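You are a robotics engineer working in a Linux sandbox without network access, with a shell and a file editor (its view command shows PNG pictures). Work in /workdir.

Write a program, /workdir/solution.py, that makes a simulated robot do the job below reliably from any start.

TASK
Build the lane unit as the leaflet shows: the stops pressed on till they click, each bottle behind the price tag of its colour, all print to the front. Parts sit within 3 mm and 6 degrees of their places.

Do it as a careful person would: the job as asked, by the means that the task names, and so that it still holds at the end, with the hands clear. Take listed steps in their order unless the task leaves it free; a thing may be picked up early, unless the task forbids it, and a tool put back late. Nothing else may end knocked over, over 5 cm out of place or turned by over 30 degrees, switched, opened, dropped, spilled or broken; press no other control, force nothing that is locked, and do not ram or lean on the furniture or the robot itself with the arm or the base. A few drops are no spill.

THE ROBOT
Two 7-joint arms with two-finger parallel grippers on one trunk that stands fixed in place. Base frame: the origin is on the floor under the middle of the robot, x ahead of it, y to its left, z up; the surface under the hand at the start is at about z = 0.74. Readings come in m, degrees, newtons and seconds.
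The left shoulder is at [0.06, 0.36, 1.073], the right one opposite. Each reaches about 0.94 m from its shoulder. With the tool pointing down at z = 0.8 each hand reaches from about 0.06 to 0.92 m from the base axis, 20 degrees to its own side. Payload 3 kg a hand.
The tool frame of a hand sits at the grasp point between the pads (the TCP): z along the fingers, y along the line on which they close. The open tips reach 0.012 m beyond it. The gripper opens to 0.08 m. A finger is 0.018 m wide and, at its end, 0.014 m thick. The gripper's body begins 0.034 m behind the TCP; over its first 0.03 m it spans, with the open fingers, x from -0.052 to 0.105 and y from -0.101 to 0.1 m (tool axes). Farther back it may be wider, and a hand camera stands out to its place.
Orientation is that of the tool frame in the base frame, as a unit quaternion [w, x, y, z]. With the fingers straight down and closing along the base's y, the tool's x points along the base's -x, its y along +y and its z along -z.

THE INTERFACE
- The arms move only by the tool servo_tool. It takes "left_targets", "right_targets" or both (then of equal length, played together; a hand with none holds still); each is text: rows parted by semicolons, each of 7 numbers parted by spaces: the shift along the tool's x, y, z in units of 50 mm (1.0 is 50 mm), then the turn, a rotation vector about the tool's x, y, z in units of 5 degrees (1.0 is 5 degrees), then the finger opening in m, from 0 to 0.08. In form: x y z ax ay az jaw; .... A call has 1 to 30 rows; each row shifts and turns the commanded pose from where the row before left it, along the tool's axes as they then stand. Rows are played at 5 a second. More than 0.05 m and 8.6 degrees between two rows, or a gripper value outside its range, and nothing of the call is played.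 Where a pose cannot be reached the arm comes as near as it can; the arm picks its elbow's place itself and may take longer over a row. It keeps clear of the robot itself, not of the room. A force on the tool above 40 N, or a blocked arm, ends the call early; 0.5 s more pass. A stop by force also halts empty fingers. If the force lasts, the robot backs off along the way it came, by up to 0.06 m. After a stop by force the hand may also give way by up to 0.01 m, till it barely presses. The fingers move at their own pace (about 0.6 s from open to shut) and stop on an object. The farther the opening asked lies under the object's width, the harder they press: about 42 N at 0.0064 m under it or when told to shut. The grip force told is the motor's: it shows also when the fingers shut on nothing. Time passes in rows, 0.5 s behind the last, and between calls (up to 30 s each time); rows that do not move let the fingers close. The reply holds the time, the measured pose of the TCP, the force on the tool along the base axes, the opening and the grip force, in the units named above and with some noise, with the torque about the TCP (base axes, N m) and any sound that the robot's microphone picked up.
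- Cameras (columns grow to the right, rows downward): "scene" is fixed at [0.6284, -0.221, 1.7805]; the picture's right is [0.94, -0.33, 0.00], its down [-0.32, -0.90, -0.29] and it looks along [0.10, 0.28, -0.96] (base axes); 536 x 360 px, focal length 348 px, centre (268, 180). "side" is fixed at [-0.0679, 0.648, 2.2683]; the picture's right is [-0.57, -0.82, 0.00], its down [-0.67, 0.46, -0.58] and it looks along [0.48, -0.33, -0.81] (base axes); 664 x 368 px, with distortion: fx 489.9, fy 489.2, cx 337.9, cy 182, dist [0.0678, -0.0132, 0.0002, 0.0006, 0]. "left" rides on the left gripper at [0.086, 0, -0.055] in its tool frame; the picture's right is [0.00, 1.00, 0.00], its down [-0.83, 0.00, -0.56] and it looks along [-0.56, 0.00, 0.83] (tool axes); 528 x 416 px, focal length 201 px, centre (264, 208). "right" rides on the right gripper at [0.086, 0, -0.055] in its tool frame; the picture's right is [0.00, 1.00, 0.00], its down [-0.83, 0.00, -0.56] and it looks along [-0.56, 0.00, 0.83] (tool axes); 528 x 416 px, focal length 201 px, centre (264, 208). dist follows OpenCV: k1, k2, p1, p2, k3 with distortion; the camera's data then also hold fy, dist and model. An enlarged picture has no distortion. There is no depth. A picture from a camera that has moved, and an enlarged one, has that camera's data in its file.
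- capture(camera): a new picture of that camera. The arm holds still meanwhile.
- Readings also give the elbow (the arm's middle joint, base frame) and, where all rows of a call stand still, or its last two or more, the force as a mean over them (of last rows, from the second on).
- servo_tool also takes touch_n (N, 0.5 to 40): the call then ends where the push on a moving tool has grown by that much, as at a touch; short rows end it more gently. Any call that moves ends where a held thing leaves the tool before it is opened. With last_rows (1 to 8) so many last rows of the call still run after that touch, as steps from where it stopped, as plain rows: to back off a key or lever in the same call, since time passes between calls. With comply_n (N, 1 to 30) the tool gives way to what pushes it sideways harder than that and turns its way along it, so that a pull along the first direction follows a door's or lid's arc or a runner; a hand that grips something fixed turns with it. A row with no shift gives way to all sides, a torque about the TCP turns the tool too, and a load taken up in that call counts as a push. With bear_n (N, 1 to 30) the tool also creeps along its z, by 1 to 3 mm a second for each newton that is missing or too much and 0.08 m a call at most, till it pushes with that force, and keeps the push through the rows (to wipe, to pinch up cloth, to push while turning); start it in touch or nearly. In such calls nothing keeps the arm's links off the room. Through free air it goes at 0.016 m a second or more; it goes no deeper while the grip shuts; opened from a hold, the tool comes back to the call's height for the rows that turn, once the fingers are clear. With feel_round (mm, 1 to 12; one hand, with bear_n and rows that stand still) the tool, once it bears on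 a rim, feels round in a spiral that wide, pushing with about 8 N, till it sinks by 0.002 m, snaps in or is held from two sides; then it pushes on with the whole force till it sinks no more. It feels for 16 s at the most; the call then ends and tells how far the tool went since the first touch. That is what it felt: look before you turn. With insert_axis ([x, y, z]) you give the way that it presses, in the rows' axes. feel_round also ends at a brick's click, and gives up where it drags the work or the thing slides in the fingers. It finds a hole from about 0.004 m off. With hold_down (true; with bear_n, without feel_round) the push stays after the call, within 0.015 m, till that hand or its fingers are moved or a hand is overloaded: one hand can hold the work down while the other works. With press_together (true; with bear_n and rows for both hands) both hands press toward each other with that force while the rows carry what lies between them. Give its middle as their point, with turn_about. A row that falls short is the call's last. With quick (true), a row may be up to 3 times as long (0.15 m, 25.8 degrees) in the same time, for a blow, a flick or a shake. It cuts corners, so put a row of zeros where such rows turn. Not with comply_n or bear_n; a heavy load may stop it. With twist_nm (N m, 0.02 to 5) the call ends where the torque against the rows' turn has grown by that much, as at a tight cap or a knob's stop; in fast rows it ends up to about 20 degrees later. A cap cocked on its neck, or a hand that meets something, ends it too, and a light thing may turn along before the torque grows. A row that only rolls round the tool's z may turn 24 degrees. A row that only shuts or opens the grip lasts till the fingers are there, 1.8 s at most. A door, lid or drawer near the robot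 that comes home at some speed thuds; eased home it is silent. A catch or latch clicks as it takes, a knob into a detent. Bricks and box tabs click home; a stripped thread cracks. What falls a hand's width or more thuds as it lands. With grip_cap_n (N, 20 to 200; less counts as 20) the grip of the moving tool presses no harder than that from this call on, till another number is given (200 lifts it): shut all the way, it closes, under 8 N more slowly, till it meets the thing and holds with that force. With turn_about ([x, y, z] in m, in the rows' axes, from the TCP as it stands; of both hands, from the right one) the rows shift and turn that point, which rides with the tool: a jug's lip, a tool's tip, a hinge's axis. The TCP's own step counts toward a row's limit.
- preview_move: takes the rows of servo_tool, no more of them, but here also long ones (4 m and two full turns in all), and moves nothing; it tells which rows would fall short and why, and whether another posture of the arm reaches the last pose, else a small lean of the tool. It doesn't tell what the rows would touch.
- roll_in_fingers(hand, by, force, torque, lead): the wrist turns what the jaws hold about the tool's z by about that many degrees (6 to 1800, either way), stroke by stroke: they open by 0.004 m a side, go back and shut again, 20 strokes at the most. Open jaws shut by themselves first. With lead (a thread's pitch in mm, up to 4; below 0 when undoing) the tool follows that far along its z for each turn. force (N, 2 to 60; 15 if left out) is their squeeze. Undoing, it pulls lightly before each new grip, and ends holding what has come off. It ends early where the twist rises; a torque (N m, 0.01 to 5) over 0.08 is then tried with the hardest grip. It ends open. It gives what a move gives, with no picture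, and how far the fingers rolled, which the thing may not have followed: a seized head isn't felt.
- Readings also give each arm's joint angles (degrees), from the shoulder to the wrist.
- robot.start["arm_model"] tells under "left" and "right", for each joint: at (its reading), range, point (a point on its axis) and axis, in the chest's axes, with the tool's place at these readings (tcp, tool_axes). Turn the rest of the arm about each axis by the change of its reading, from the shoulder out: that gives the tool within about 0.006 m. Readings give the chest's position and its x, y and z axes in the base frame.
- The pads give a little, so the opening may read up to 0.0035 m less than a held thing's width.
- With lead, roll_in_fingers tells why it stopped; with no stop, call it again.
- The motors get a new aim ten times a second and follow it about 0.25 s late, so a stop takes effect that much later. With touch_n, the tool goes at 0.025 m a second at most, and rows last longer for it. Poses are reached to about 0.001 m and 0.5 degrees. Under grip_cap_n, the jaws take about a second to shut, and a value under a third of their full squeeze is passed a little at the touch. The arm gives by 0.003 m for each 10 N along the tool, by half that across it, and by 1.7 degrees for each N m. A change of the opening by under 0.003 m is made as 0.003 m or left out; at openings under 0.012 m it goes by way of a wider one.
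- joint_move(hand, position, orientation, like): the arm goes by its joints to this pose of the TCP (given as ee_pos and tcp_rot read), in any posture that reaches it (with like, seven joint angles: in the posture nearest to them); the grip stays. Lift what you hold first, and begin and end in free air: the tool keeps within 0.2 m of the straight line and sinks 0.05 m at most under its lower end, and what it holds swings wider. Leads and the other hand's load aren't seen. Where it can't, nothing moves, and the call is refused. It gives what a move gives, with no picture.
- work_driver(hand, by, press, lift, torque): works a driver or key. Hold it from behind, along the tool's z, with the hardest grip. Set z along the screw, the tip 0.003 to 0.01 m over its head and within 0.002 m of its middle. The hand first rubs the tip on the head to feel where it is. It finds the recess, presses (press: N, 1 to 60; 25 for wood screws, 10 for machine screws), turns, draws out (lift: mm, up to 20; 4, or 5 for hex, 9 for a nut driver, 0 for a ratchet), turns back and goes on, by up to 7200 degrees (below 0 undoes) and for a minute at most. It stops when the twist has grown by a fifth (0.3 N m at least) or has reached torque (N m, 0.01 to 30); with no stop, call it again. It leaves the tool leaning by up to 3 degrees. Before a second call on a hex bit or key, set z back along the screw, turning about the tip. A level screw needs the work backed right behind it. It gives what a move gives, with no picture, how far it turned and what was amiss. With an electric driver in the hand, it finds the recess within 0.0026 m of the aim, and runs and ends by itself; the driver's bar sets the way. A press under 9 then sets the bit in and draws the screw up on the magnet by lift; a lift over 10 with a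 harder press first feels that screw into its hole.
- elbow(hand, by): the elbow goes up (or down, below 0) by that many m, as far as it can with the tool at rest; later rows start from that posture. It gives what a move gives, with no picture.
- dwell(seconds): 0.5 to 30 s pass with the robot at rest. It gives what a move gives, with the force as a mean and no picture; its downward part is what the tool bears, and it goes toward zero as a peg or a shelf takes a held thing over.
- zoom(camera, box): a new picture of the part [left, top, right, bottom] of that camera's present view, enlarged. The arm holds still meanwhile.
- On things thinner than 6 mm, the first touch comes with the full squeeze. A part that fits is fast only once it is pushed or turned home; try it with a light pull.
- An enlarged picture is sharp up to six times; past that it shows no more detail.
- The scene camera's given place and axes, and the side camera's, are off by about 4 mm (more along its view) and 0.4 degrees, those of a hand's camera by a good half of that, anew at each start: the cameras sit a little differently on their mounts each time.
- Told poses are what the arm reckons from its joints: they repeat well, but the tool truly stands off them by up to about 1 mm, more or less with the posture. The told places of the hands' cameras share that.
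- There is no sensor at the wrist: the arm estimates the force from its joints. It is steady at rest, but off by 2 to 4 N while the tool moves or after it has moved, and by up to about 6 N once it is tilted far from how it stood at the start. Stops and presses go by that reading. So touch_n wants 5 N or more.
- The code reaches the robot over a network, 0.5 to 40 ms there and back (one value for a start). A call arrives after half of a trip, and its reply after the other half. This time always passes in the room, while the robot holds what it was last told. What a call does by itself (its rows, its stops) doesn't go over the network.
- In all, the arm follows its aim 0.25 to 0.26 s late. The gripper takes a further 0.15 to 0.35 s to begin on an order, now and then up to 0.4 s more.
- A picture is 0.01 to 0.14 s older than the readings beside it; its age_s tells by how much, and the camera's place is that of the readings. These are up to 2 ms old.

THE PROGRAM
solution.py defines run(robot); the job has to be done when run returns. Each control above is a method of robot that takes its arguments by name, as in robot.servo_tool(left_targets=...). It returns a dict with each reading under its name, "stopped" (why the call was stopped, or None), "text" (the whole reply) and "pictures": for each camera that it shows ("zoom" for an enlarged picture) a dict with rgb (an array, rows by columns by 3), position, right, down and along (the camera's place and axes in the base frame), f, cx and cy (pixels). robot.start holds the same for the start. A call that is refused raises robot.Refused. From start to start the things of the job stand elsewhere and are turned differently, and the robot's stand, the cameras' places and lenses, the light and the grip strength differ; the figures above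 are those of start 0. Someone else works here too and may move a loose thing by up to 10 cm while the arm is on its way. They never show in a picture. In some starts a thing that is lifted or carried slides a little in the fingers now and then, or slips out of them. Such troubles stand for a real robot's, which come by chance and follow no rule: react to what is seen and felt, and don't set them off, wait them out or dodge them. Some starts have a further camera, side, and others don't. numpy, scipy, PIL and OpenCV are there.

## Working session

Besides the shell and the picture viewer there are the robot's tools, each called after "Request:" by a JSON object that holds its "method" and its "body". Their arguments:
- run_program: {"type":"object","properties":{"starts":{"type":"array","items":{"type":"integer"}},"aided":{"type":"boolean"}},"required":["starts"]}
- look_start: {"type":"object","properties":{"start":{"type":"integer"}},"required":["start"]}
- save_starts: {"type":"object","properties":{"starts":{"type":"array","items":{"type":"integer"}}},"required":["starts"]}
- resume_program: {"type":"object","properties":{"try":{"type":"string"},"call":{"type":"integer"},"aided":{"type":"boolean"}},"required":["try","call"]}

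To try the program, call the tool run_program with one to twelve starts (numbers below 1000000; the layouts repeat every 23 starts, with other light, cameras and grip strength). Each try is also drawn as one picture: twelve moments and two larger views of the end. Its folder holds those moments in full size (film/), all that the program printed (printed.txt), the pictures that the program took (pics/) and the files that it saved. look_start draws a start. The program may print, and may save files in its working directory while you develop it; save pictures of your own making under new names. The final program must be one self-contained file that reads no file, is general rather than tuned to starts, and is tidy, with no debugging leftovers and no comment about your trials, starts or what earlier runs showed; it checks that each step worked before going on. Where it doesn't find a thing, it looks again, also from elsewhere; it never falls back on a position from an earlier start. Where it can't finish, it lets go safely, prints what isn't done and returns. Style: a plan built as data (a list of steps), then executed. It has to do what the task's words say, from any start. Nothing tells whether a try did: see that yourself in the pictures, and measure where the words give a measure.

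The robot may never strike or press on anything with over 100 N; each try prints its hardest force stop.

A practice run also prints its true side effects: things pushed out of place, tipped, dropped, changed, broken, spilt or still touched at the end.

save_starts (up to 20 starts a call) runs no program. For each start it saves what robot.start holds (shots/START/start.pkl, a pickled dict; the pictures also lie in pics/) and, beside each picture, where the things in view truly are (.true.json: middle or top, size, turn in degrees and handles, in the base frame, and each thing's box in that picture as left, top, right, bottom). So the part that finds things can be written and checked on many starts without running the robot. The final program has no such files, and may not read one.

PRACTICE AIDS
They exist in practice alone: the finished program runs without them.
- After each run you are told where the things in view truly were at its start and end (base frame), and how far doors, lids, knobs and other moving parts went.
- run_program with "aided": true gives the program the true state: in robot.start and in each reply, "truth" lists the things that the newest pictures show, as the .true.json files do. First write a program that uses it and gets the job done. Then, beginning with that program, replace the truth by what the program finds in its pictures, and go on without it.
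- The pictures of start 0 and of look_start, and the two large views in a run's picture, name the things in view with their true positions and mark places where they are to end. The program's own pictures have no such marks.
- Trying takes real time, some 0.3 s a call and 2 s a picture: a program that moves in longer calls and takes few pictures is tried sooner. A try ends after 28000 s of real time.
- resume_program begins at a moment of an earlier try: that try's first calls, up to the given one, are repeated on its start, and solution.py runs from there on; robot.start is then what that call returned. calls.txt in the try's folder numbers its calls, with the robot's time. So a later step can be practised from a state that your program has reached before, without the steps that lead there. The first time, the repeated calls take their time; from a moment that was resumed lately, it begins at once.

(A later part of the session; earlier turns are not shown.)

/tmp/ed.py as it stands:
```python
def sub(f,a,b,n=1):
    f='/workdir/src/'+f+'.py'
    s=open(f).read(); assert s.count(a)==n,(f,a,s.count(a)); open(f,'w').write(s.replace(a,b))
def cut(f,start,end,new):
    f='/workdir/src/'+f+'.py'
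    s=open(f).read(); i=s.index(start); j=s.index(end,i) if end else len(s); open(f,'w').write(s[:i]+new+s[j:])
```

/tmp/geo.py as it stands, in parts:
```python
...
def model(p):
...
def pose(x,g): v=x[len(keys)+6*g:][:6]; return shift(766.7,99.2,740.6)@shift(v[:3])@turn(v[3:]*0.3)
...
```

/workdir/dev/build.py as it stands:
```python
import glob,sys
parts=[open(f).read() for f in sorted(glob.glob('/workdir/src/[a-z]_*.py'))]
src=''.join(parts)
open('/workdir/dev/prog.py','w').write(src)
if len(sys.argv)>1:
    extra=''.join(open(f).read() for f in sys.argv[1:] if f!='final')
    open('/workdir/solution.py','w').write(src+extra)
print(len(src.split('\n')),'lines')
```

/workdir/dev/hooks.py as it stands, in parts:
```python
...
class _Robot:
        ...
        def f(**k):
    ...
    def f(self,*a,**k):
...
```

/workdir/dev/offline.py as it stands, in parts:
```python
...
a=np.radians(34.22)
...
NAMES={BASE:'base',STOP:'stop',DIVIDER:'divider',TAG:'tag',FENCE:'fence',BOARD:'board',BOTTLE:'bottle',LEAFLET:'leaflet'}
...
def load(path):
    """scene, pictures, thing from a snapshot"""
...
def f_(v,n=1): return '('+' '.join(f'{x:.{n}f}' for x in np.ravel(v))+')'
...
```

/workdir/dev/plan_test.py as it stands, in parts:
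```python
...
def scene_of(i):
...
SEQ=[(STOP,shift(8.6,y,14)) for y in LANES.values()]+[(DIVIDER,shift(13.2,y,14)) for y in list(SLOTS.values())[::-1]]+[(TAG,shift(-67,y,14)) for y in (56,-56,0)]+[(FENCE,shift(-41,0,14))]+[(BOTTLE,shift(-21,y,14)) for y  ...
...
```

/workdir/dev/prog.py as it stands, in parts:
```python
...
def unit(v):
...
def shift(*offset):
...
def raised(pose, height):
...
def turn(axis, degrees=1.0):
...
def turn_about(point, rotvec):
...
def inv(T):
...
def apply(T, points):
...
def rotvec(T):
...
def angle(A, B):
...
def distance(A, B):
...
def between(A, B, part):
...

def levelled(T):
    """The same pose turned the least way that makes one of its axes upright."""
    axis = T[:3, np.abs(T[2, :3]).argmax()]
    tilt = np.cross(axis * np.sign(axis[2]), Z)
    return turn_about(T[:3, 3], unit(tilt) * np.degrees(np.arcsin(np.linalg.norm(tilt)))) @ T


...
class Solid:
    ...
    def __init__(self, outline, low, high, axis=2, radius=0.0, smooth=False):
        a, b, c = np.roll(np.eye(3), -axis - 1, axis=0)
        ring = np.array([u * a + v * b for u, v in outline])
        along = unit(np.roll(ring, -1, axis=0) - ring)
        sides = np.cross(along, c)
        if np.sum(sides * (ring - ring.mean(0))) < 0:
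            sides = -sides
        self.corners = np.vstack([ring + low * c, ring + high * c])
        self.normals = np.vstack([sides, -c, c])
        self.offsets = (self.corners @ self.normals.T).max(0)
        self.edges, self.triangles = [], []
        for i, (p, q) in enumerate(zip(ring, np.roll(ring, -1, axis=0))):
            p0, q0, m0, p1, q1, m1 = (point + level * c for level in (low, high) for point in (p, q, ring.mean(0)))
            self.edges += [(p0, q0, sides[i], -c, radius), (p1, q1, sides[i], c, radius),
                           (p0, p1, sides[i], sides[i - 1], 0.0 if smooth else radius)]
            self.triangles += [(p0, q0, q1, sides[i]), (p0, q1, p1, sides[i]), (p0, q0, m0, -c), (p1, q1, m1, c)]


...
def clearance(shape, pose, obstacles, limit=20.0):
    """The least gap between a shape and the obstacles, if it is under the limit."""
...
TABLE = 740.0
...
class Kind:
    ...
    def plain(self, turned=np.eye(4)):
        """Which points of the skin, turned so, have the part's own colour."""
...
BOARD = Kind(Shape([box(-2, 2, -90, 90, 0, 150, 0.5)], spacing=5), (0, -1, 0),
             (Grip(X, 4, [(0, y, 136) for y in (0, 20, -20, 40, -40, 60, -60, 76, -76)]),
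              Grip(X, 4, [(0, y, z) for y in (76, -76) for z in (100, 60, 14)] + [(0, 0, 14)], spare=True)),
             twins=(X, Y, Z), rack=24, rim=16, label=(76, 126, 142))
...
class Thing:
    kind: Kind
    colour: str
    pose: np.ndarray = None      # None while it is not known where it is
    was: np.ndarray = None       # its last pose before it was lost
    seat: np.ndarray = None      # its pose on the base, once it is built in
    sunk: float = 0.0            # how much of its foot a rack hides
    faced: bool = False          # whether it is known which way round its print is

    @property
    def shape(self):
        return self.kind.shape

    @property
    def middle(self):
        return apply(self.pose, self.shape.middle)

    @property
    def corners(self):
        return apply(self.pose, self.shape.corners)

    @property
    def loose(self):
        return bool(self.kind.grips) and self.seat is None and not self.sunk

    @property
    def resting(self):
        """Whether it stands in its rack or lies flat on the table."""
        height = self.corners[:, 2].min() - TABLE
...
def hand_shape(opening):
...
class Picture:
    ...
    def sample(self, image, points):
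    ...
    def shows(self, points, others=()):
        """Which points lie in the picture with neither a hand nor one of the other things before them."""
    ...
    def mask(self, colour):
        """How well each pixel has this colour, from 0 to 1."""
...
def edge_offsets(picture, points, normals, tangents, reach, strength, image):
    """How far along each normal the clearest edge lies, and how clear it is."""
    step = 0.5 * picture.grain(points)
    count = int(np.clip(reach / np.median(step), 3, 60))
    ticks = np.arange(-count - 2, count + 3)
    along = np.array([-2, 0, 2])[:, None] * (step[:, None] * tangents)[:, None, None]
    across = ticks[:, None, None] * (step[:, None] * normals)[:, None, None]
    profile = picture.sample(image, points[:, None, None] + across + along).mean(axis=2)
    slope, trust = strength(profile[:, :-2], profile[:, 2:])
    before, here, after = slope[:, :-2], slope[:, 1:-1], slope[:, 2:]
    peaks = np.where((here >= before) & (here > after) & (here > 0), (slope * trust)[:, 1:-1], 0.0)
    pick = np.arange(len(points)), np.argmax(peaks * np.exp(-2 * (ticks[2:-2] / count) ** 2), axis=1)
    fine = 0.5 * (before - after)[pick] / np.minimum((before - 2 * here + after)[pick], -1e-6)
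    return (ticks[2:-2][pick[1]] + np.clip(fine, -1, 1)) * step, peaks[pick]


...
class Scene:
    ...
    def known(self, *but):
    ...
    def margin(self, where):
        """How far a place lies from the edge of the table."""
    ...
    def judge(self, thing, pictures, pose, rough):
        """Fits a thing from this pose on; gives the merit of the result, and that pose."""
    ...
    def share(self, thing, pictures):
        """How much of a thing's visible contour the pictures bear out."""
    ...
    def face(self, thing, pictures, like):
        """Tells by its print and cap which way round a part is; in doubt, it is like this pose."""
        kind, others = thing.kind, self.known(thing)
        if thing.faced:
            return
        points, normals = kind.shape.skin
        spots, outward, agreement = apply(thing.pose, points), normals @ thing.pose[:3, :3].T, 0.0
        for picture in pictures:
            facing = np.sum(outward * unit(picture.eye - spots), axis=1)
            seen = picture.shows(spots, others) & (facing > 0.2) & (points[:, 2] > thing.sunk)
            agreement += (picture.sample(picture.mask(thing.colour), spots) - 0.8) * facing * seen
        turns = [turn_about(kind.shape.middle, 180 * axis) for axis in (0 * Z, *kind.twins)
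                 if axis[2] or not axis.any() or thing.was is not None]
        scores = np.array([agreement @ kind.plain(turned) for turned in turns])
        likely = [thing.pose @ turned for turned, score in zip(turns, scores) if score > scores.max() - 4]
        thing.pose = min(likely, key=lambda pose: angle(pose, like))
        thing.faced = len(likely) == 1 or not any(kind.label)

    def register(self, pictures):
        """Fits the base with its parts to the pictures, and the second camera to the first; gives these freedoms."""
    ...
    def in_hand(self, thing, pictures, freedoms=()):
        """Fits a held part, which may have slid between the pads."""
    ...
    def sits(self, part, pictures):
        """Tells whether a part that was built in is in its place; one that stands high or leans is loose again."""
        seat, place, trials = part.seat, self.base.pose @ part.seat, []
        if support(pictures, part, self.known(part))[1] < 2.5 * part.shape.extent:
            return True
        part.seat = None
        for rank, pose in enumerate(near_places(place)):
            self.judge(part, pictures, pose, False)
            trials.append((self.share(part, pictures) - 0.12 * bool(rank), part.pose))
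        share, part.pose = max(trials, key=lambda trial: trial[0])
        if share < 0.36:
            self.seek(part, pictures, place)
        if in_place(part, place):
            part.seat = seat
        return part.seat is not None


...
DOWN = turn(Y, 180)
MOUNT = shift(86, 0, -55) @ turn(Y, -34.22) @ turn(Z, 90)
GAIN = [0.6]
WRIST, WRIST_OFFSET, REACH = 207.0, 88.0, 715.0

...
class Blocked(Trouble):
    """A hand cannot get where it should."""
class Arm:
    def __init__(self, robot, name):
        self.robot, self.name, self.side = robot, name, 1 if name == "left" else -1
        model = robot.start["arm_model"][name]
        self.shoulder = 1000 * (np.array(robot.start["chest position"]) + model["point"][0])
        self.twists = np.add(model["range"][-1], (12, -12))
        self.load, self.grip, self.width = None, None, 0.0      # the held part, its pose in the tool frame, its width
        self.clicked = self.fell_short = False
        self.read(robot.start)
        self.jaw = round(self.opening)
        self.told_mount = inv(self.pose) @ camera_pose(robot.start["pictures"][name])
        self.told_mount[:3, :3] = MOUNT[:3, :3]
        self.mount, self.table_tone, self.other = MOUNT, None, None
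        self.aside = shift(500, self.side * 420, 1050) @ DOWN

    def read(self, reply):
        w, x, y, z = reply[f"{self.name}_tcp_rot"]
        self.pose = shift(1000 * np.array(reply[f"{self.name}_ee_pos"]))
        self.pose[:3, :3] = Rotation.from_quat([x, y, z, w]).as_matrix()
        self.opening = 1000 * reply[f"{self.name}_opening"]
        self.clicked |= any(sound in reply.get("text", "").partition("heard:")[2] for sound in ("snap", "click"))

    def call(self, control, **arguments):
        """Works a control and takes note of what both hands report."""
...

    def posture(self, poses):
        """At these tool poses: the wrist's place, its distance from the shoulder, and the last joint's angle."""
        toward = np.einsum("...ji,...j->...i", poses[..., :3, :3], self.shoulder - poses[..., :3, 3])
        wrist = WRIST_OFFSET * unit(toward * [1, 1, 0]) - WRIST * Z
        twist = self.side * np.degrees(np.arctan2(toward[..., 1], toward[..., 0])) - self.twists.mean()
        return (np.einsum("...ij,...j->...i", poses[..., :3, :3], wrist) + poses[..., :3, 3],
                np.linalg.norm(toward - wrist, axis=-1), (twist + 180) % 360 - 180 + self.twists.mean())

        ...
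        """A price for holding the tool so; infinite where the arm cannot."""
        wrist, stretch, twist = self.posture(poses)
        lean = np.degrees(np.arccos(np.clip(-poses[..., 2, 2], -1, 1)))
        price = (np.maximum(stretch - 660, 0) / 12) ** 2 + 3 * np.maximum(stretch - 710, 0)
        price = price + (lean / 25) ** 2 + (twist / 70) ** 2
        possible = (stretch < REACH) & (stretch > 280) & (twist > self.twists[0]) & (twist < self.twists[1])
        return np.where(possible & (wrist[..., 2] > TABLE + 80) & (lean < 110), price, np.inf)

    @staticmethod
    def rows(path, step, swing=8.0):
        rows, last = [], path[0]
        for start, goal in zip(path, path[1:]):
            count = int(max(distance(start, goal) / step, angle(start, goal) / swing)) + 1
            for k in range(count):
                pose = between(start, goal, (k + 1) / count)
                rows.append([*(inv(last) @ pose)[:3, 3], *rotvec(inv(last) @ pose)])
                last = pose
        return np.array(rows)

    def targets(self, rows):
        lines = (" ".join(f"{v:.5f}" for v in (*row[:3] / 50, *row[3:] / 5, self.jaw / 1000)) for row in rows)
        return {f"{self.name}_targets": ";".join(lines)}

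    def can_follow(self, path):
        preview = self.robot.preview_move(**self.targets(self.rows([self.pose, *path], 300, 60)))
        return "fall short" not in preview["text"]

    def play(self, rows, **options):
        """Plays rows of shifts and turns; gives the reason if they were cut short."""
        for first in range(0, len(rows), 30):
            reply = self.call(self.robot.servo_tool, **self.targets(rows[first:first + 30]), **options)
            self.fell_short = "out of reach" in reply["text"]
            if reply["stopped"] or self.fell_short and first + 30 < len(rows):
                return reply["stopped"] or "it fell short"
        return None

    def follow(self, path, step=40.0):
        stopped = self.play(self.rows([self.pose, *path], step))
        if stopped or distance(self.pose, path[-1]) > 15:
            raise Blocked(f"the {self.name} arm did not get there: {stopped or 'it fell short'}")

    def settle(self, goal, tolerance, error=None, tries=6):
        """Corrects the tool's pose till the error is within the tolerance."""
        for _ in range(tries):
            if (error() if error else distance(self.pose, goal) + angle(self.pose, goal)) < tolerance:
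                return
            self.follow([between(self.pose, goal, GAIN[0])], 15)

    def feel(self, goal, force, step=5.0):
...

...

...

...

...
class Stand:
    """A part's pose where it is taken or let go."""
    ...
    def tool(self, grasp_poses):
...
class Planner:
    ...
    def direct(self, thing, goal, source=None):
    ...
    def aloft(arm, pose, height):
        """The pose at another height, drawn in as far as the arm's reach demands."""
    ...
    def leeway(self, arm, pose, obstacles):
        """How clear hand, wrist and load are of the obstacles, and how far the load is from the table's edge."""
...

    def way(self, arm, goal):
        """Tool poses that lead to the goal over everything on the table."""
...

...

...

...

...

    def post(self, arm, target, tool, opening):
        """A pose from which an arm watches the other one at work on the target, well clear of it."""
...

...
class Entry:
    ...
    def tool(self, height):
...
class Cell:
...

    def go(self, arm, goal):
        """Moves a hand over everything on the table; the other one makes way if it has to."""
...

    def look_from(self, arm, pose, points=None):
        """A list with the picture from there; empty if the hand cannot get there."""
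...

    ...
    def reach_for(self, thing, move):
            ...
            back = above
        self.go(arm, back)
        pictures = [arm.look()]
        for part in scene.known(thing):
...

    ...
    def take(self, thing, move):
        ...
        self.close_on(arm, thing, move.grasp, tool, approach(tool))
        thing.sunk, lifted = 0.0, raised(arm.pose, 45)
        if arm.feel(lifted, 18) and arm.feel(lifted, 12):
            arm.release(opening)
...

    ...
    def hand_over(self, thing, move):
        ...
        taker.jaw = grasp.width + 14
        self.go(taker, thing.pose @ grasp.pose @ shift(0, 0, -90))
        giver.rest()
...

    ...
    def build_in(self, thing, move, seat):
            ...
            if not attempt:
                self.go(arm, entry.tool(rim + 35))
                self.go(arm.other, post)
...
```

```bash
cd /workdir && cp -r src /tmp/src_v4 && cat > /tmp/e1.py <<'E'
exec(open('/tmp/ed.py').read())
sub('e_arm','GAIN = [0.6]\n','')
sub('e_arm','between(self.pose, goal, GAIN[0])','between(self.pose, goal, gain)')
sub('e_arm','error=None, tries=6):','error=None, tries=6, gain=0.6):')
sub('e_arm','''        self.twists = np.add(model["range"][-1], (12, -12))
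''','''        self.twists, self.easy_joints = np.add(model["range"][-1], (12, -12)), list(model["at"])
''')
sub('e_arm','shift(500, self.side * 420, 1050)','shift(600, self.side * 450, 1030)')
sub('e_arm','''        self.opening = 1000 * reply[f"{self.name}_opening"]
''','''        self.opening, self.joints = 1000 * reply[f"{self.name}_opening"], reply[f"{self.name}_joint angles"]
''')
sub('e_arm','''    def posture(self, poses):''','''    @property
    def wound(self):
        """Whether the first and third joints have turned far against each other, toward their ends."""
        return max(abs(self.joints[0]), abs(self.joints[2])) > 80

    def unwind(self):
        with suppress(self.robot.Refused):
            self.call(self.robot.joint_move, hand=self.name, position=list(self.pose[:3, 3] / 1000),
                      orientation=list(np.roll(Rotation.from_matrix(self.pose[:3, :3]).as_quat(), 1)),
                      like=self.easy_joints)

    def posture(self, poses):''')
cut('g_cell','    def go(self, arm, goal):','    def look_from(','''    def park(self, arm):
        """Moves a hand aside, where its shoulder can be unwound."""
        if not arm.at(arm.aside):
            arm.follow(self.planner.way(arm, arm.aside))
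        if arm.wound:
            arm.unwind()

    def go(self, arm, goal):
        """Moves a hand over everything on the table; if need be, its arm unwinds and the other one makes way."""
        hindrances = [arm] * arm.wound + [arm.other] * (not arm.other.load)
        while not arm.at(goal):
            try:
                return arm.follow(self.planner.way(arm, goal))
            except Blocked:
                if not hindrances:
                    raise
                self.park(hindrances.pop(0))

    def go_to_work(self, arm, goal):
        """The same, with room left in the joints for the moves that follow."""
        if not arm.wound:
            self.go(arm, goal)
        if arm.wound:
            self.park(arm)
            self.go(arm, goal)

''')
sub('e_arm','''    @property
    def wound(self):''','''    def at(self, pose):
        return distance(self.pose, pose) < 2 and angle(self.pose, pose) < 1

    @property
    def wound(self):''')
sub('g_cell','        self.go(arm, back)\n','        self.go_to_work(arm, back)\n')
sub('g_cell','        self.go(taker, thing.pose','        self.go_to_work(taker, thing.pose')
sub('g_cell','                self.go(arm, entry.tool(rim + 35))','                self.go_to_work(arm, entry.tool(rim + 35))')
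E
python3 /tmp/e1.py && python3 dev/build.py && cat /tmp/t14.py | head -30; ls runs/018_start11 | tr '\n' ' ' | cut -c1-1500
```

```text
1854 lines
import sys; sys.path.insert(0,'/workdir/dev')
from offline import *
import glob
for f in sorted(glob.glob('/workdir/runs/018_start18/s014_find.pkl')):
    S,pics,t=load(f); t=[p for p in S.parts if p.kind is BOTTLE and p.colour=='yellow'][0]
    print(p_(t.pose),t.faced)
    ims=[]
    for p in pics:
        im=draw(p,[t],6,rot=False); u=(p.pixels(t.middle)*6).astype(int)
        im=np.pad(im,((300,300),(300,300),(0,0)))[u[1]+100:u[1]+500,u[0]+150:u[0]+450]; ims.append(im[::-1,::-1])
        m=cv2.resize((p.mask('yellow')*255).astype(np.uint8),None,fx=6,fy=6); m=np.pad(m,300)[u[1]+100:u[1]+500,u[0]+150:u[0]+450]; ims.append(np.dstack([m]*3)[::-1,::-1])
    kind=t.kind; points, normals = kind.shape.skin; others=S.known(t)
    spots, outward = apply(t.pose, points), normals @ t.pose[:3, :3].T
    for picture in pics:
        facing = np.sum(outward * unit(picture.eye - spots), axis=1)
        seen = picture.shows(spots, others) & (facing > 0.2) & (points[:, 2] > t.sunk)
        agreement = (picture.sample(picture.mask(t.colour), spots) - 0.8) * facing * seen
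        print([round(agreement @ kind.plain(turn_about(kind.shape.middle, a * Z)),1) for a in (0,180)])
sheet(ims,4)
calls.txt film film.png log.txt o014_survey.jpg o019_check.jpg o034_hand.jpg o048_check.jpg o061_hand.jpg o066_hand.jpg o080_check.jpg o097_check.jpg o112_hand.jpg o125_check.jpg o139_hand.jpg o152_check.jpg o162_hand.jpg o179_check.jpg o191_hand.jpg o210_check.jpg o223_hand.jpg o239_check.jpg o252_hand.jpg o271_check.jpg o285_hand.jpg o300_check.jpg o313_hand.jpg o325_check.jpg o330_check.jpg o346_check.jpg o361_hand.jpg o381_check.jpg o392_hand.jpg o406_check.jpg o418_hand.jpg o432_check.jpg o445_hand.jpg o461_check.jpg o474_hand.jpg o491_hand.jpg o499_sits.jpg o504_check.jpg o518_hand.jpg o532_hand.jpg o541_sits.jpg o546_check.jpg o563_hand.jpg o572_hand.jpg pics printed.txt s014_find.pkl s019_check.pkl s034_reg.pkl s048_check.pkl s061_reg.pkl s066_reg.pkl s080_check.pkl s097_check.pkl s112_reg.pkl s125_check.pkl s139_reg.pkl s147_reg.pkl s147_sits12.pkl s152_check.pkl s162_reg.pkl s174_reg.pkl s174_sits11.pkl s179_check.pkl s191_reg.pkl s205_reg.pkl s205_sits14.pkl s210_check.pkl s223_reg.pkl s234_reg.pkl s234_sits13.pkl s239_check.pkl s252_reg.pkl s266_reg.pkl s266_sits5.pkl s271_check.pkl s285_reg.pkl s293_reg.pkl s293_sits7.pkl s300_check.pkl s313_reg.pkl s320_reg.pkl s320_sits6.pkl s325_check.pkl s330_check.pkl s346_check.pkl s361_reg.pkl s376_reg.pkl s376_sits1.pkl s381_check.pkl s392_reg.pkl s401_reg.pkl s401_sits2.pkl s406_check.pkl s418_reg.pkl s425_reg.pkl s425_sits4.pkl s432_check.pkl s445_reg.pkl s456_reg.pkl s456_sits3.pkl s461_check.pkl s474_reg.pkl s491_reg.
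```

```bash
cd /workdir && cat > /tmp/t15.py <<'E'
import sys; sys.path.insert(0,'/workdir/dev')
from offline import *
import glob
from multiprocessing import Pool
def scores(S,t,pics):
    kind=t.kind; points, normals = kind.shape.skin; others=S.known(t)
    spots, outward = apply(t.pose, points), normals @ t.pose[:3, :3].T; agreement=0
    for picture in pics:
        facing = np.sum(outward * unit(picture.eye - spots), axis=1)
        seen = picture.shows(spots, others) & (facing > 0.2) & (points[:, 2] > t.sunk)
        agreement += (picture.sample(picture.mask(t.colour), spots) - 0.8) * facing * seen
    s=np.array([agreement @ kind.plain(turn_about(kind.shape.middle, 180*a)) for a in (0*Z,X,Y,Z)])
    return s[0]-s[1:]
def job(f):
    S,pics,t=load(f)
    if t is None or not any(t.kind.label) or t.pose is None: return None
    S.known()
    k=f.rsplit('_',1)[1][:3]
    if k=='reg':
        fr=S.register(pics)
        if not fr: return None
        t.faced=True; S.in_hand(t,pics,fr)
    if k=='che': S.judge(t,pics,t.pose,False)
    return k,NAMES[t.kind],f.split('/',3)[3],scores(S,t,pics),S.share(t,pics)
if __name__=='__main__':
    fs=[f for p in ('sits*','reg','check') for f in glob.glob(f'/workdir/runs/018*/s*_{p}.pkl')]
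    R=[r for r in Pool(8).map(job,fs,4) if r]
    for k in ('che','reg','sit'):
        for n in ('bottle','tag','board'):
            r=[x for x in R if x[:2]==(k,n)]
            if not r: continue
            v=np.array([x[3] for x in r]); print(k,n,len(r),'pct X',np.percentile(v[:,0],[0,10,50]).round(0),'Y',np.percentile(v[:,1],[0,10,50]).round(0),'Z',np.percentile(v[:,2],[0,10,50]).round(0))
            for x in r:
                if x[3].min()<-2: print('     ',x[2],x[3].round(0),round(x[4],2))
E
nproc; time OMP_NUM_THREADS=1 OPENBLAS_NUM_THREADS=1 python3 /tmp/t15.py
```

```text
2
che bottle 28 pct X [50. 59. 81.] Y [ 50.  60. 150.] Z [-12.  -0.  58.]
      018_start18/s478_check.pkl [ 94.  81. -12.] 0.53
che tag 35 pct X [ 0.  0. 31.] Y [  0.   0. 111.] Z [  0.   0. 111.]
che board 11 pct X [0. 0. 0.] Y [0. 0. 0.] Z [0. 0. 0.]
reg bottle 26 pct X [64. 78. 98.] Y [ 63. 145. 230.] Z [-13.  51. 144.]
      018_start18/s508_reg.pkl [ 75.  63. -13.] 0.6
reg tag 34 pct X [ 0. 14. 87.] Y [  0.  28. 209.] Z [  0.  28. 209.]
reg board 14 pct X [ 9. 15. 21.] Y [10. 12. 17.] Z [10. 12. 17.]
sit bottle 24 pct X [129. 156. 171.] Y [150. 187. 237.] Z [-11.  39.  59.]
      018_start18/s607_sits3.pkl [165. 152. -11.] 0.23
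      018_start18/s521_sits3.pkl [158. 150.  -6.] 0.16
sit tag 35 pct X [ 0.  0. 38.] Y [ 0.  0. 99.] Z [ 0.  0. 99.]
sit board 10 pct X [14. 17. 21.] Y [12. 16. 20.] Z [12. 16. 20.]
real	1m0.350s
user	1m54.090s
sys	0m3.900s
```

```bash
cd /workdir && cat > /tmp/e2.py <<'E'
exec(open('/tmp/ed.py').read())
sub('d_scene','''        if thing.faced:
            return
        points, normals = kind.shape.skin
''','''        if not any(kind.label):
            thing.faced = True
        points, normals = kind.shape.skin
''')
sub('d_scene','''        if not any(kind.label):
            thing.faced = True
        points, normals = kind.shape.skin
''','''        points, normals = kind.shape.skin
''')
sub('d_scene','thing.faced = len(likely) == 1 or not any(kind.label)','thing.faced |= len(likely) == 1 or not any(kind.label)')
sub('d_scene','''        share, part.pose = max(trials, key=lambda trial: trial[0])
        if share < 0.36:
''','''        share, part.pose = max(trials, key=lambda trial: trial[0])
        self.face(part, pictures, place)
        if share < 0.36:
''')
E
python3 /tmp/e2.py; python3 dev/build.py; dev/lg 018_start9 | sed -n 1,60p
```

```text
1853 lines
[3] calib left True (-0.8 -1.2 -1.8)(-0.2 -0.1 -0.0)
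[7] calib right True (-0.3 -0.3 6.2)(0.0 0.0 0.0)
[14] find base/slate sup 0.63 e 0.59 len 50.3 (764.9 -50.5 740.0)(-0.0 0.0 0.1)   50s 
[14] leaflet (968.1 -5.4 740.0)(-0.0 -0.0 -11.7)
[14] find board/teal sup 0.63 e 0.78 len 12.6 (866.9 230.6 746.0)(0.0 -0.0 0.3)   11s 
[14] find fence/pale blue sup 0.79 e 0.85 len 8.7 (802.4 229.6 746.0)(-0.0 0.0 -0.2)   11s 
[14] find bottle/orange sup 0.57 e 0.54 len 29.4 (849.7 -232.7 740.0)(0.0 -0.0 16.4)   20s 
[14] find bottle/yellow sup 0.52 e 0.55 len 28.8 (960.3 -356.0 740.0)(0.0 -0.0 1.6)   26s 
[14] find bottle/green sup 0.56 e 0.54 len 19.9 (896.6 -322.2 740.0)(-0.0 -0.0 47.6)   15s 
[14] find tag/orange sup 0.63 e 0.70 len 16.1 (745.3 -335.2 746.0)(-0.0 0.0 0.2)   4s 
[14] find tag/yellow sup 0.60 e 0.67 len 16.8 (745.1 -260.3 746.0)(-0.0 0.0 0.8)   6s 
[14] find tag/green sup 0.74 e 0.83 len 16.1 (745.6 -410.2 746.0)(-0.0 0.0 0.0)   4s 
[14] find stop/black sup 0.84 e 0.86 len 15.7 (695.3 -329.8 755.0)(-26.1 -87.2 -26.1)   29s 
[14] find stop/black sup 0.63 e 0.88 len 20.8 (609.5 -207.8 740.0)(0.0 0.0 -4.1)   28s 
[14] find stop/black sup 0.63 e 0.85 len 13.3 (588.8 -433.3 740.0)(0.0 0.0 9.7)   28s 
[14] find divider/white sup 0.74 e 0.86 len 9.0 (664.3 151.6 746.0)(0.0 -0.0 -0.0)   15s 
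[14] find divider/white sup 0.77 e 0.86 len 7.1 (664.5 196.6 746.0)(0.0 0.0 -0.2)   12s 
[14] find divider/white sup 0.79 e 0.87 len 6.6 (665.0 287.4 746.0)(0.0 0.0 0.1)   12s 
[14] find divider/white sup 0.78 e 0.91 len 6.7 (664.7 242.2 746.0)(-0.0 0.0 -0.2)   8s 
[14] ===== right stop 298s
[14] ROUTE stop/black right 0 (-13 0 54) w34 lean0 r440 q-18 -> lean0 r660 q20 final 0s
[19] check stop/black sup 0.81 e 0.97 len 3.2 moved (-0.0 0.3 0.2)(0.5 -0.0 0.0) TRUTH d(0.1 -0.2 -0.0) yaw -123.0 tilt 90
[19] check stop/black sup 0.87 e 0.95 len 5.2 moved (-0.3 0.0 -0.0)(-0.0 -0.0 0.7) TRUTH d(0.5 -0.3 -0.0) yaw -79.0 tilt 0
[24]   felt False part on base (-177.1 -382.4 44.6)(0.0 -0.1 10.4) from (-177.2 -382.4 -0.1)(0.0 -0.0 10.3)
[27]   felt False part on base (8.3 -55.5 32.5)(0.3 0.2 -0.1) from (10.1 -57.3 56.4)(-0.5 -0.0 -0.1)
[30] register True sup 0.79 e 0.80 len 16.5 (765.1 -50.4 739.7)(-0.1 -0.1 0.0) ['(-1.04 -0.39 0.05 0.04 0.21 -0.06)'] TRUTH d(0.1 -0.4 -0.3) yaw -90.0 tilt 0
[30] in_hand stop/black sup 0.55 e 0.75 len 7.9 slid (0.2 -0.2 0.2)(-0.3 0.1 -0.7) on base (8.4 -55.9 32.6)(0.6 0.3 0.6) 
[32]   felt False part on base (9.3 -55.6 26.1)(-0.3 -0.2 -0.4) from (7.9 -55.7 32.8)(0.4 -0.1 0.2)
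[39]   felt True part on base (8.6 -55.8 15.5)(-0.1 -0.2 -0.0) from (8.7 -56.2 25.4)(-0.1 -0.2 -0.0)
[40]   felt True part on base (8.6 -55.5 14.0)(0.2 -0.2 0.4) from (8.6 -55.8 15.5)(-0.1 -0.2 -0.0)
[42] ===== left stop 345s
[42] ROUTE stop/black right 1 (-13 0 54) w34 lean15 r434 q24 -> lean15 r663 q31 final 0s
[47] check stop/black sup 0.77 e 0.86 len 7.4 moved (-0.0 -0.5 -0.6)(-0.5 0.0 -0.0) TRUTH d(0.5 -0.7 -0.0) yaw -123.0 tilt 90
[47] check stop/black sup 0.72 e 0.94 len 5.2 moved (-0.1 -0.1 -0.0)(0.0 -0.0 -0.4) TRUTH d(0.3 -0.8 -0.0) yaw -95.0 tilt 0
[55]   felt False part on base (-155.9 -158.2 44.4)(-0.0 -0.0 -4.7) from (-155.9 -157.4 0.3)(0.0 0.0 -4.5)
[58]   felt False part on base (8.6 55.2 32.8)(0.4 0.1 0.1) from (8.3 57.5 58.0)(0.0 -0.2 0.1)
[61] register True sup 0.75 e 0.77 len 15.8 (765.3 -50.4 739.9)(-0.1 -0.0 0.1) ['(-0.73 -0.37 -0.35 0.01 0.16 -0.02)'] TRUTH d(0.3 -0.3 -0.1) yaw -90.0 tilt 0
[61] in_hand stop/black sup 0.39 e 0.60 len 7.6 slid (0.1 -0.1 -0.4)(-0.1 -0.2 -0.4) on base (8.8 54.8 33.3)(0.3 -0.1 0.5) 
[63]   felt False part on base (9.0 55.4 26.8)(-0.3 -0.1 -0.0) from (8.0 56.3 32.5)(-0.2 0.0 0.0)
[67]   felt True part on base (8.9 55.8 15.7)(-0.2 -0.2 0.0) from (8.8 56.1 26.1)(-0.3 -0.1 -0.0)
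[68]   felt True part on base (8.8 56.4 14.4)(-0.1 -0.3 0.0) from (8.9 55.8 15.7)(-0.2 -0.2 0.0)
[70] ===== middle stop 379s
[70] ROUTE stop/black right 37 (10 0 15) w30 lean35 r484 q58 -> lean47 r664 q-14 via 2s
[75] check bottle/orange sup 0.91 e 0.87 len 8.4 moved (1.0 -0.9 -0.0)(-0.0 -0.0 -3.5) TRUTH d(1.9 -0.3 0.0) yaw -76.0 tilt 0
[75] check stop/black sup 0.88 e 0.90 len 5.8 moved (0.0 -0.3 -0.1)(-0.0 0.0 0.0) TRUTH d(0.3 -1.0 -0.0) yaw -123.0 tilt 90
[80]   felt False part on base (-70.2 -280.2 60.2)(-26.2 -87.0 -26.2) from (-70.2 -280.1 14.8)(-26.1 -87.2 -26.2)
[83]   felt True part on base (-144.9 -269.2 0.5)(1.3 -8.0 20.0) from (-145.4 -269.4 32.3)(1.3 -7.9 20.0)
[85] ROUTE stop/black right 3 (-13 0 57) w34 lean5 r452 q-17 -> lean5 r665 q25 final 0s
[90] check stop/black sup 0.78 e 0.94 len 5.2 moved (2.3 -0.6 -0.0)(-0.0 -0.0 -0.2) TRUTH d(1.1 -0.5 -0.0) yaw -70.0 tilt 0
[97]   felt False part on base (-142.6 -268.6 44.7)(0.1 -0.1 20.0) from (-142.5 -269.0 -0.2)(0.1 0.0 19.8)
[99] TROUBLE the part slipped out of the fingers
[99] ===== middle stop 417s
[108] find stop/black LOST None UNFACED  1s 
[114] find stop/black sup 0.36 e 0.38 len 15.4 (767.0 -130.1 784.7)(-103.1 -10.4 -97.1)  ODD 4s TRUTH d(18.3 -8.1 2.1) yaw -90.0 tilt 0
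[125] find stop/black LOST None UNFACED  1s 
[131] find stop/black LOST None UNFACED  11s 
[137] find stop/black LOST None UNFACED  3s 
[143] find stop/black LOST None UNFACED  6s 
[149] find stop/black LOST None UNFACED  9s 
[149] TROUBLE the part is nowhere to be seen
```

```bash
cd /workdir && cat > /tmp/e3.py <<'E'
exec(open('/tmp/ed.py').read())
sub('a_geom','''def levelled(T):''','''def along(path, step, swing):
    """The poses of a path after the first, with so many between them that no step is longer or turns further."""
    poses = []
    for start, goal in zip(path, path[1:]):
        count = int(max(distance(start, goal) / step, angle(start, goal) / swing)) + 1
        poses += [between(start, goal, (k + 1) / count) for k in range(count)]
    return poses


def levelled(T):''')
sub('a_geom','''        along = unit(np.roll(ring, -1, axis=0) - ring)
        sides = np.cross(along, c)
''','''        sides = np.cross(unit(np.roll(ring, -1, axis=0) - ring), c)
''')
sub('c_vision','''    along = np.array([-2, 0, 2])''','''    beside = np.array([-2, 0, 2])''')
sub('c_vision','+ across + along)','+ across + beside)')
cut('e_arm','        rows, last = [], path[0]','    def targets','''        poses = [path[0], *along(path, step, swing)]
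        return np.array([[*T[:3, 3], *rotvec(T)] for T in inv(poses[:-1]) @ poses[1:]])

''')
sub('e_arm','''        preview = self.robot.preview_move(**self.targets(self.rows([self.pose, *path], 300, 60)))
        return "fall short" not in preview["text"]
''','''        rows = self.rows([self.pose, *path[:-1:len(path) // 12 + 1], path[-1]], 300, 60)
        return "fall short" not in self.robot.preview_move(**self.targets(rows))["text"]
''')
cut('f_plan','    def way(self, arm, goal):','    def post(','''    @staticmethod
    def courses(arm, goal):
        """Groups of courses to the goal, the better first: straight or swerving, then by way of an upright tool."""
        start, across = arm.pose, unit(np.cross(Z, (goal - arm.pose)[:3, 3]))

        def upright(part):
            where = between(start, goal, part)[:3, 3]
            twist = np.interp(part, (0, 1), [arm.posture(end)[2] for end in (start, goal)])
            heading = np.degrees(np.arctan2(*(where - arm.shoulder)[1::-1]))
            return shift(where) @ turn(Z, heading + arm.side * twist) @ DOWN

        swerves = [[shift(swerve * across) @ between(start, goal, part) for part in (0.15, 0.85)]
                   for swerve in (-70, 70, -140, 140) if arm.load and distance(start, goal) > 100]
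        for group in ([[], *swerves], [[upright(0.5)]], [[shift(-90 * X) @ upright(0.5)]],
                      [[upright(part) for part in (0.1, 0.5, 0.9)]]):
            yield [[start, *along([start, *via, goal], 38, 15)] for via in group]

    def skim(self, arm, course, floor, clear):
        """A path along the course that is as low as it can be, with slopes over what is in the way."""
        heights = []
        for pose in course:
            levels = floor + np.arange(0, 300, 15)
            heights.append(next((level for level in levels if clear(self.aloft(arm, pose, level))), None))
            if heights[-1] is None:
                return None
        steps = np.abs(np.subtract.outer(*[np.arange(len(course))] * 2))
        heights = np.max(heights - 30 * np.maximum(steps - 1, 0), axis=1)
        return [*(self.aloft(arm, pose, height) for pose, height in zip(course, heights)), course[-1]]

    def hazard(self, arm, path):
        """A price for carrying the load along a path: high up, or near the table's edge."""
        corners = [apply(pose @ arm.grip, arm.load.shape.corners) for pose in path] if arm.load else ()
        return sum((c[:, 2].min() - TABLE) * (1 + (90 / max(self.scene.margin(c.mean(0)), 20)) ** 2) for c in corners)

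    def way(self, arm, goal):
        """Tool poses that lead to the goal clear of everything on the table."""
        start, obstacles = arm.pose, self.scene.obstacles(arm.load) + [arm.other.hand]
        if clearance(hand_shape(arm.jaw), goal, [arm.other.hand], 30) < (5 if arm.other.load else 30):
            raise Blocked("the other hand is in the way")
        tight = [(self.leeway(arm, end, obstacles) - 1, end) for end in (start, goal)]

        def clear(pose):
            needs = [least + [max(0, np.linalg.norm((pose - end)[:2, 3]) - 30) / 10, -5] for least, end in tight]
            return (arm.posture(pose)[1] < REACH + 4
                    and np.all(self.leeway(arm, pose, obstacles) >= np.min([(15, 15), *needs], axis=0)))

        low, high = sorted([start[2, 3], goal[2, 3]])
        for group, floor in product(self.courses(arm, goal), (low if arm.load else high, high + 60, high + 150)):
            paths = filter(None, (self.skim(arm, course, floor, clear) for course in group))
            for path in sorted(paths, key=lambda path: self.hazard(arm, path)):
                if all(map(clear, along([start, *path], 15, 8))) and arm.can_follow(path):
                    return path
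        raise Blocked(f"the {arm.name} hand has no clear way")

''')
sub('g_cell','''        thing.sunk, lifted = 0.0, raised(arm.pose, 45)
''','''        thing.sunk, lifted = 0.0, raised(arm.pose, 20 + max(thing.kind.rack, 0 if thing.resting else thing.kind.rim))
''')
E
python3 /tmp/e3.py; python3 dev/build.py
cat > /tmp/t16.py <<'E'
import sys; sys.path.insert(0,'/workdir/dev')
from plan_test import *
Arm.can_follow=lambda s,p:True
for i in map(int,sys.argv[1:]):
    S,arms=scene_of(i); P=Planner(S,arms); print('==',i,S.base.pose[1,3])
    for kind,seat in SEQ:
        c=[p for p in S.parts if p.kind is kind and p.seat is None and p.pose is not None]
        if not c: continue
        goal=Stand(S.base.pose@seat,(20,12) if kind is BOARD else (8,5))
        ms=[(P.direct(t,goal),t) for t in c]; ms=[x for x in ms if x[0]]
        if not ms: c[0].seat=seat; c[0].sunk=0; continue
        m,t=min(ms,key=lambda x:x[0].price); a=m.arm
        a.other.pose=a.other.aside; a.load,a.grip,a.width,a.jaw,a.opening=t,inv(m.grasp.pose),m.grasp.width,0,m.grasp.width
        a.pose=raised(m.start.tool(m.grasp.pose),20+kind.rack); t.sunk=0
        t0=time.time()
        try:
            path=P.way(a,raised(goal.pose@m.grasp.pose,kind.rim+35))
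            print(NAMES[kind],f_(t.middle[:2],0),f'{time.time()-t0:.1f}s',' '.join(f"{apply(p@a.grip,t.shape.corners)[:,2].min()-TABLE:.0f}" for p in path),'minx',min((p@a.grip)[0,3] for p in path).round())
        except Blocked as e: print(NAMES[kind],e,f'{time.time()-t0:.1f}s')
        a.load=None; a.pose=a.aside; t.seat=seat
E
python3 /tmp/t16.py 9 8 17
```

```text
1879 lines
== 9 -50.0
stop (588 -433) 0.6s 20 35 65 65 65 65 50 50 50 50 50 50 50 50 58 minx 588.0
stop (609 -207) 0.5s 20 50 50 50 50 50 50 50 58 minx 609.0
divider (665 152) 0.5s 36 51 81 111 111 111 96 96 96 96 65 minx 665.0
divider (665 287) 0.7s 81 81 81 81 81 51 66 96 96 96 96 96 65 minx 665.0
divider (665 242) 0.6s 81 81 81 81 51 66 96 96 96 65 minx 665.0
divider (665 197) 0.4s 36 51 66 66 66 66 66 66 36 51 51 65 minx 665.0
tag (745 -335) 0.7s 64 64 64 34 34 34 34 34 34 34 34 49 49 49 57 minx 636.0
tag (745 -410) 0.6s 34 34 34 34 34 34 34 34 34 34 49 49 49 57 minx 636.0
tag (745 -260) 0.5s 64 64 79 79 79 64 64 57 minx 698.0
bottle (849 -233) 0.8s 65 95 95 110 110 110 110 110 110 109 minx 744.0
bottle (896 -322) 0.7s 20 35 35 50 80 110 110 110 110 109 minx 744.0
bottle (960 -357) 0.9s 20 35 35 35 35 35 50 80 80 95 95 95 95 95 95 109 minx 744.0
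board (868 230) 0.4s 50 65 65 65 50 50 50 50 50 65 minx 832.0
== 8 0.0
stop (592 -217) 0.5s 80 95 95 95 95 65 50 50 50 50 58 minx 592.0
stop (656 -165) 0.5s 35 50 50 50 50 50 50 58 minx 656.0
stop (664 -334) 0.7s 20 35 35 35 35 35 50 50 50 50 50 50 50 58 minx 615.0
divider (665 337) 0.7s 81 81 81 81 81 81 111 111 111 96 96 96 96 65 minx 665.0
divider (665 292) 0.6s 81 81 81 81 81 96 96 96 96 96 65 minx 665.0
divider (665 247) 0.5s 81 81 81 81 66 96 96 96 65 minx 665.0
divider (665 202) 0.4s 36 36 36 36 51 51 65 minx 665.0
tag (745 -360) 0.8s 64 64 64 34 34 34 34 34 34 34 34 34 49 49 49 57 minx 635.0
tag (745 -210) 0.4s 34 34 34 34 34 49 49 49 57 minx 638.0
bottle (848 -182) 0.7s 65 95 95 110 110 110 110 110 110 109 minx 744.0
bottle (818 -306) 0.7s 20 35 50 50 65 95 110 110 110 109 minx 744.0
board (868 280) 0.3s 50 65 65 65 50 50 50 50 50 65 minx 832.0
== 17 100.0
stop (587 8) 0.4s 20 35 50 50 50 50 50 50 58 minx 587.0
stop (679 -70) 0.4s 35 50 50 50 50 50 50 58 minx 679.0
stop (619 -206) 0.5s 20 35 35 35 65 65 65 50 50 58 minx 619.0
divider (665 347) 0.6s 81 81 81 81 111 111 111 96 96 96 96 65 minx 665.0
divider (665 392) 0.6s 51 81 81 81 81 96 96 96 96 96 65 minx 665.0
divider (665 302) 0.4s 36 36 66 96 96 96 96 65 minx 665.0
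divider (665 437) 0.5s 36 51 51 51 51 36 36 51 51 65 minx 665.0
tag (745 -110) 0.5s 34 34 34 49 49 49 34 34 34 49 49 49 57 minx 636.0
tag (745 -260) 0.6s 34 34 34 34 34 34 34 34 34 34 49 49 49 57 minx 636.0
tag (745 -185) 0.6s 49 64 64 64 79 79 79 64 64 57 minx 698.0
bottle (848 -307) 1.0s 20 35 50 50 50 50 50 50 50 80 80 80 80 110 110 110 109 minx 691.0
bottle (923 -149) 0.8s 65 65 65 65 95 110 110 110 110 109 minx 744.0
bottle (816 -134) 0.8s 20 20 20 35 35 65 95 95 95 95 95 95 95 95 95 109 minx 744.0
board (868 380) 0.4s 50 65 65 65 50 50 50 50 50 65 minx 832.0
```

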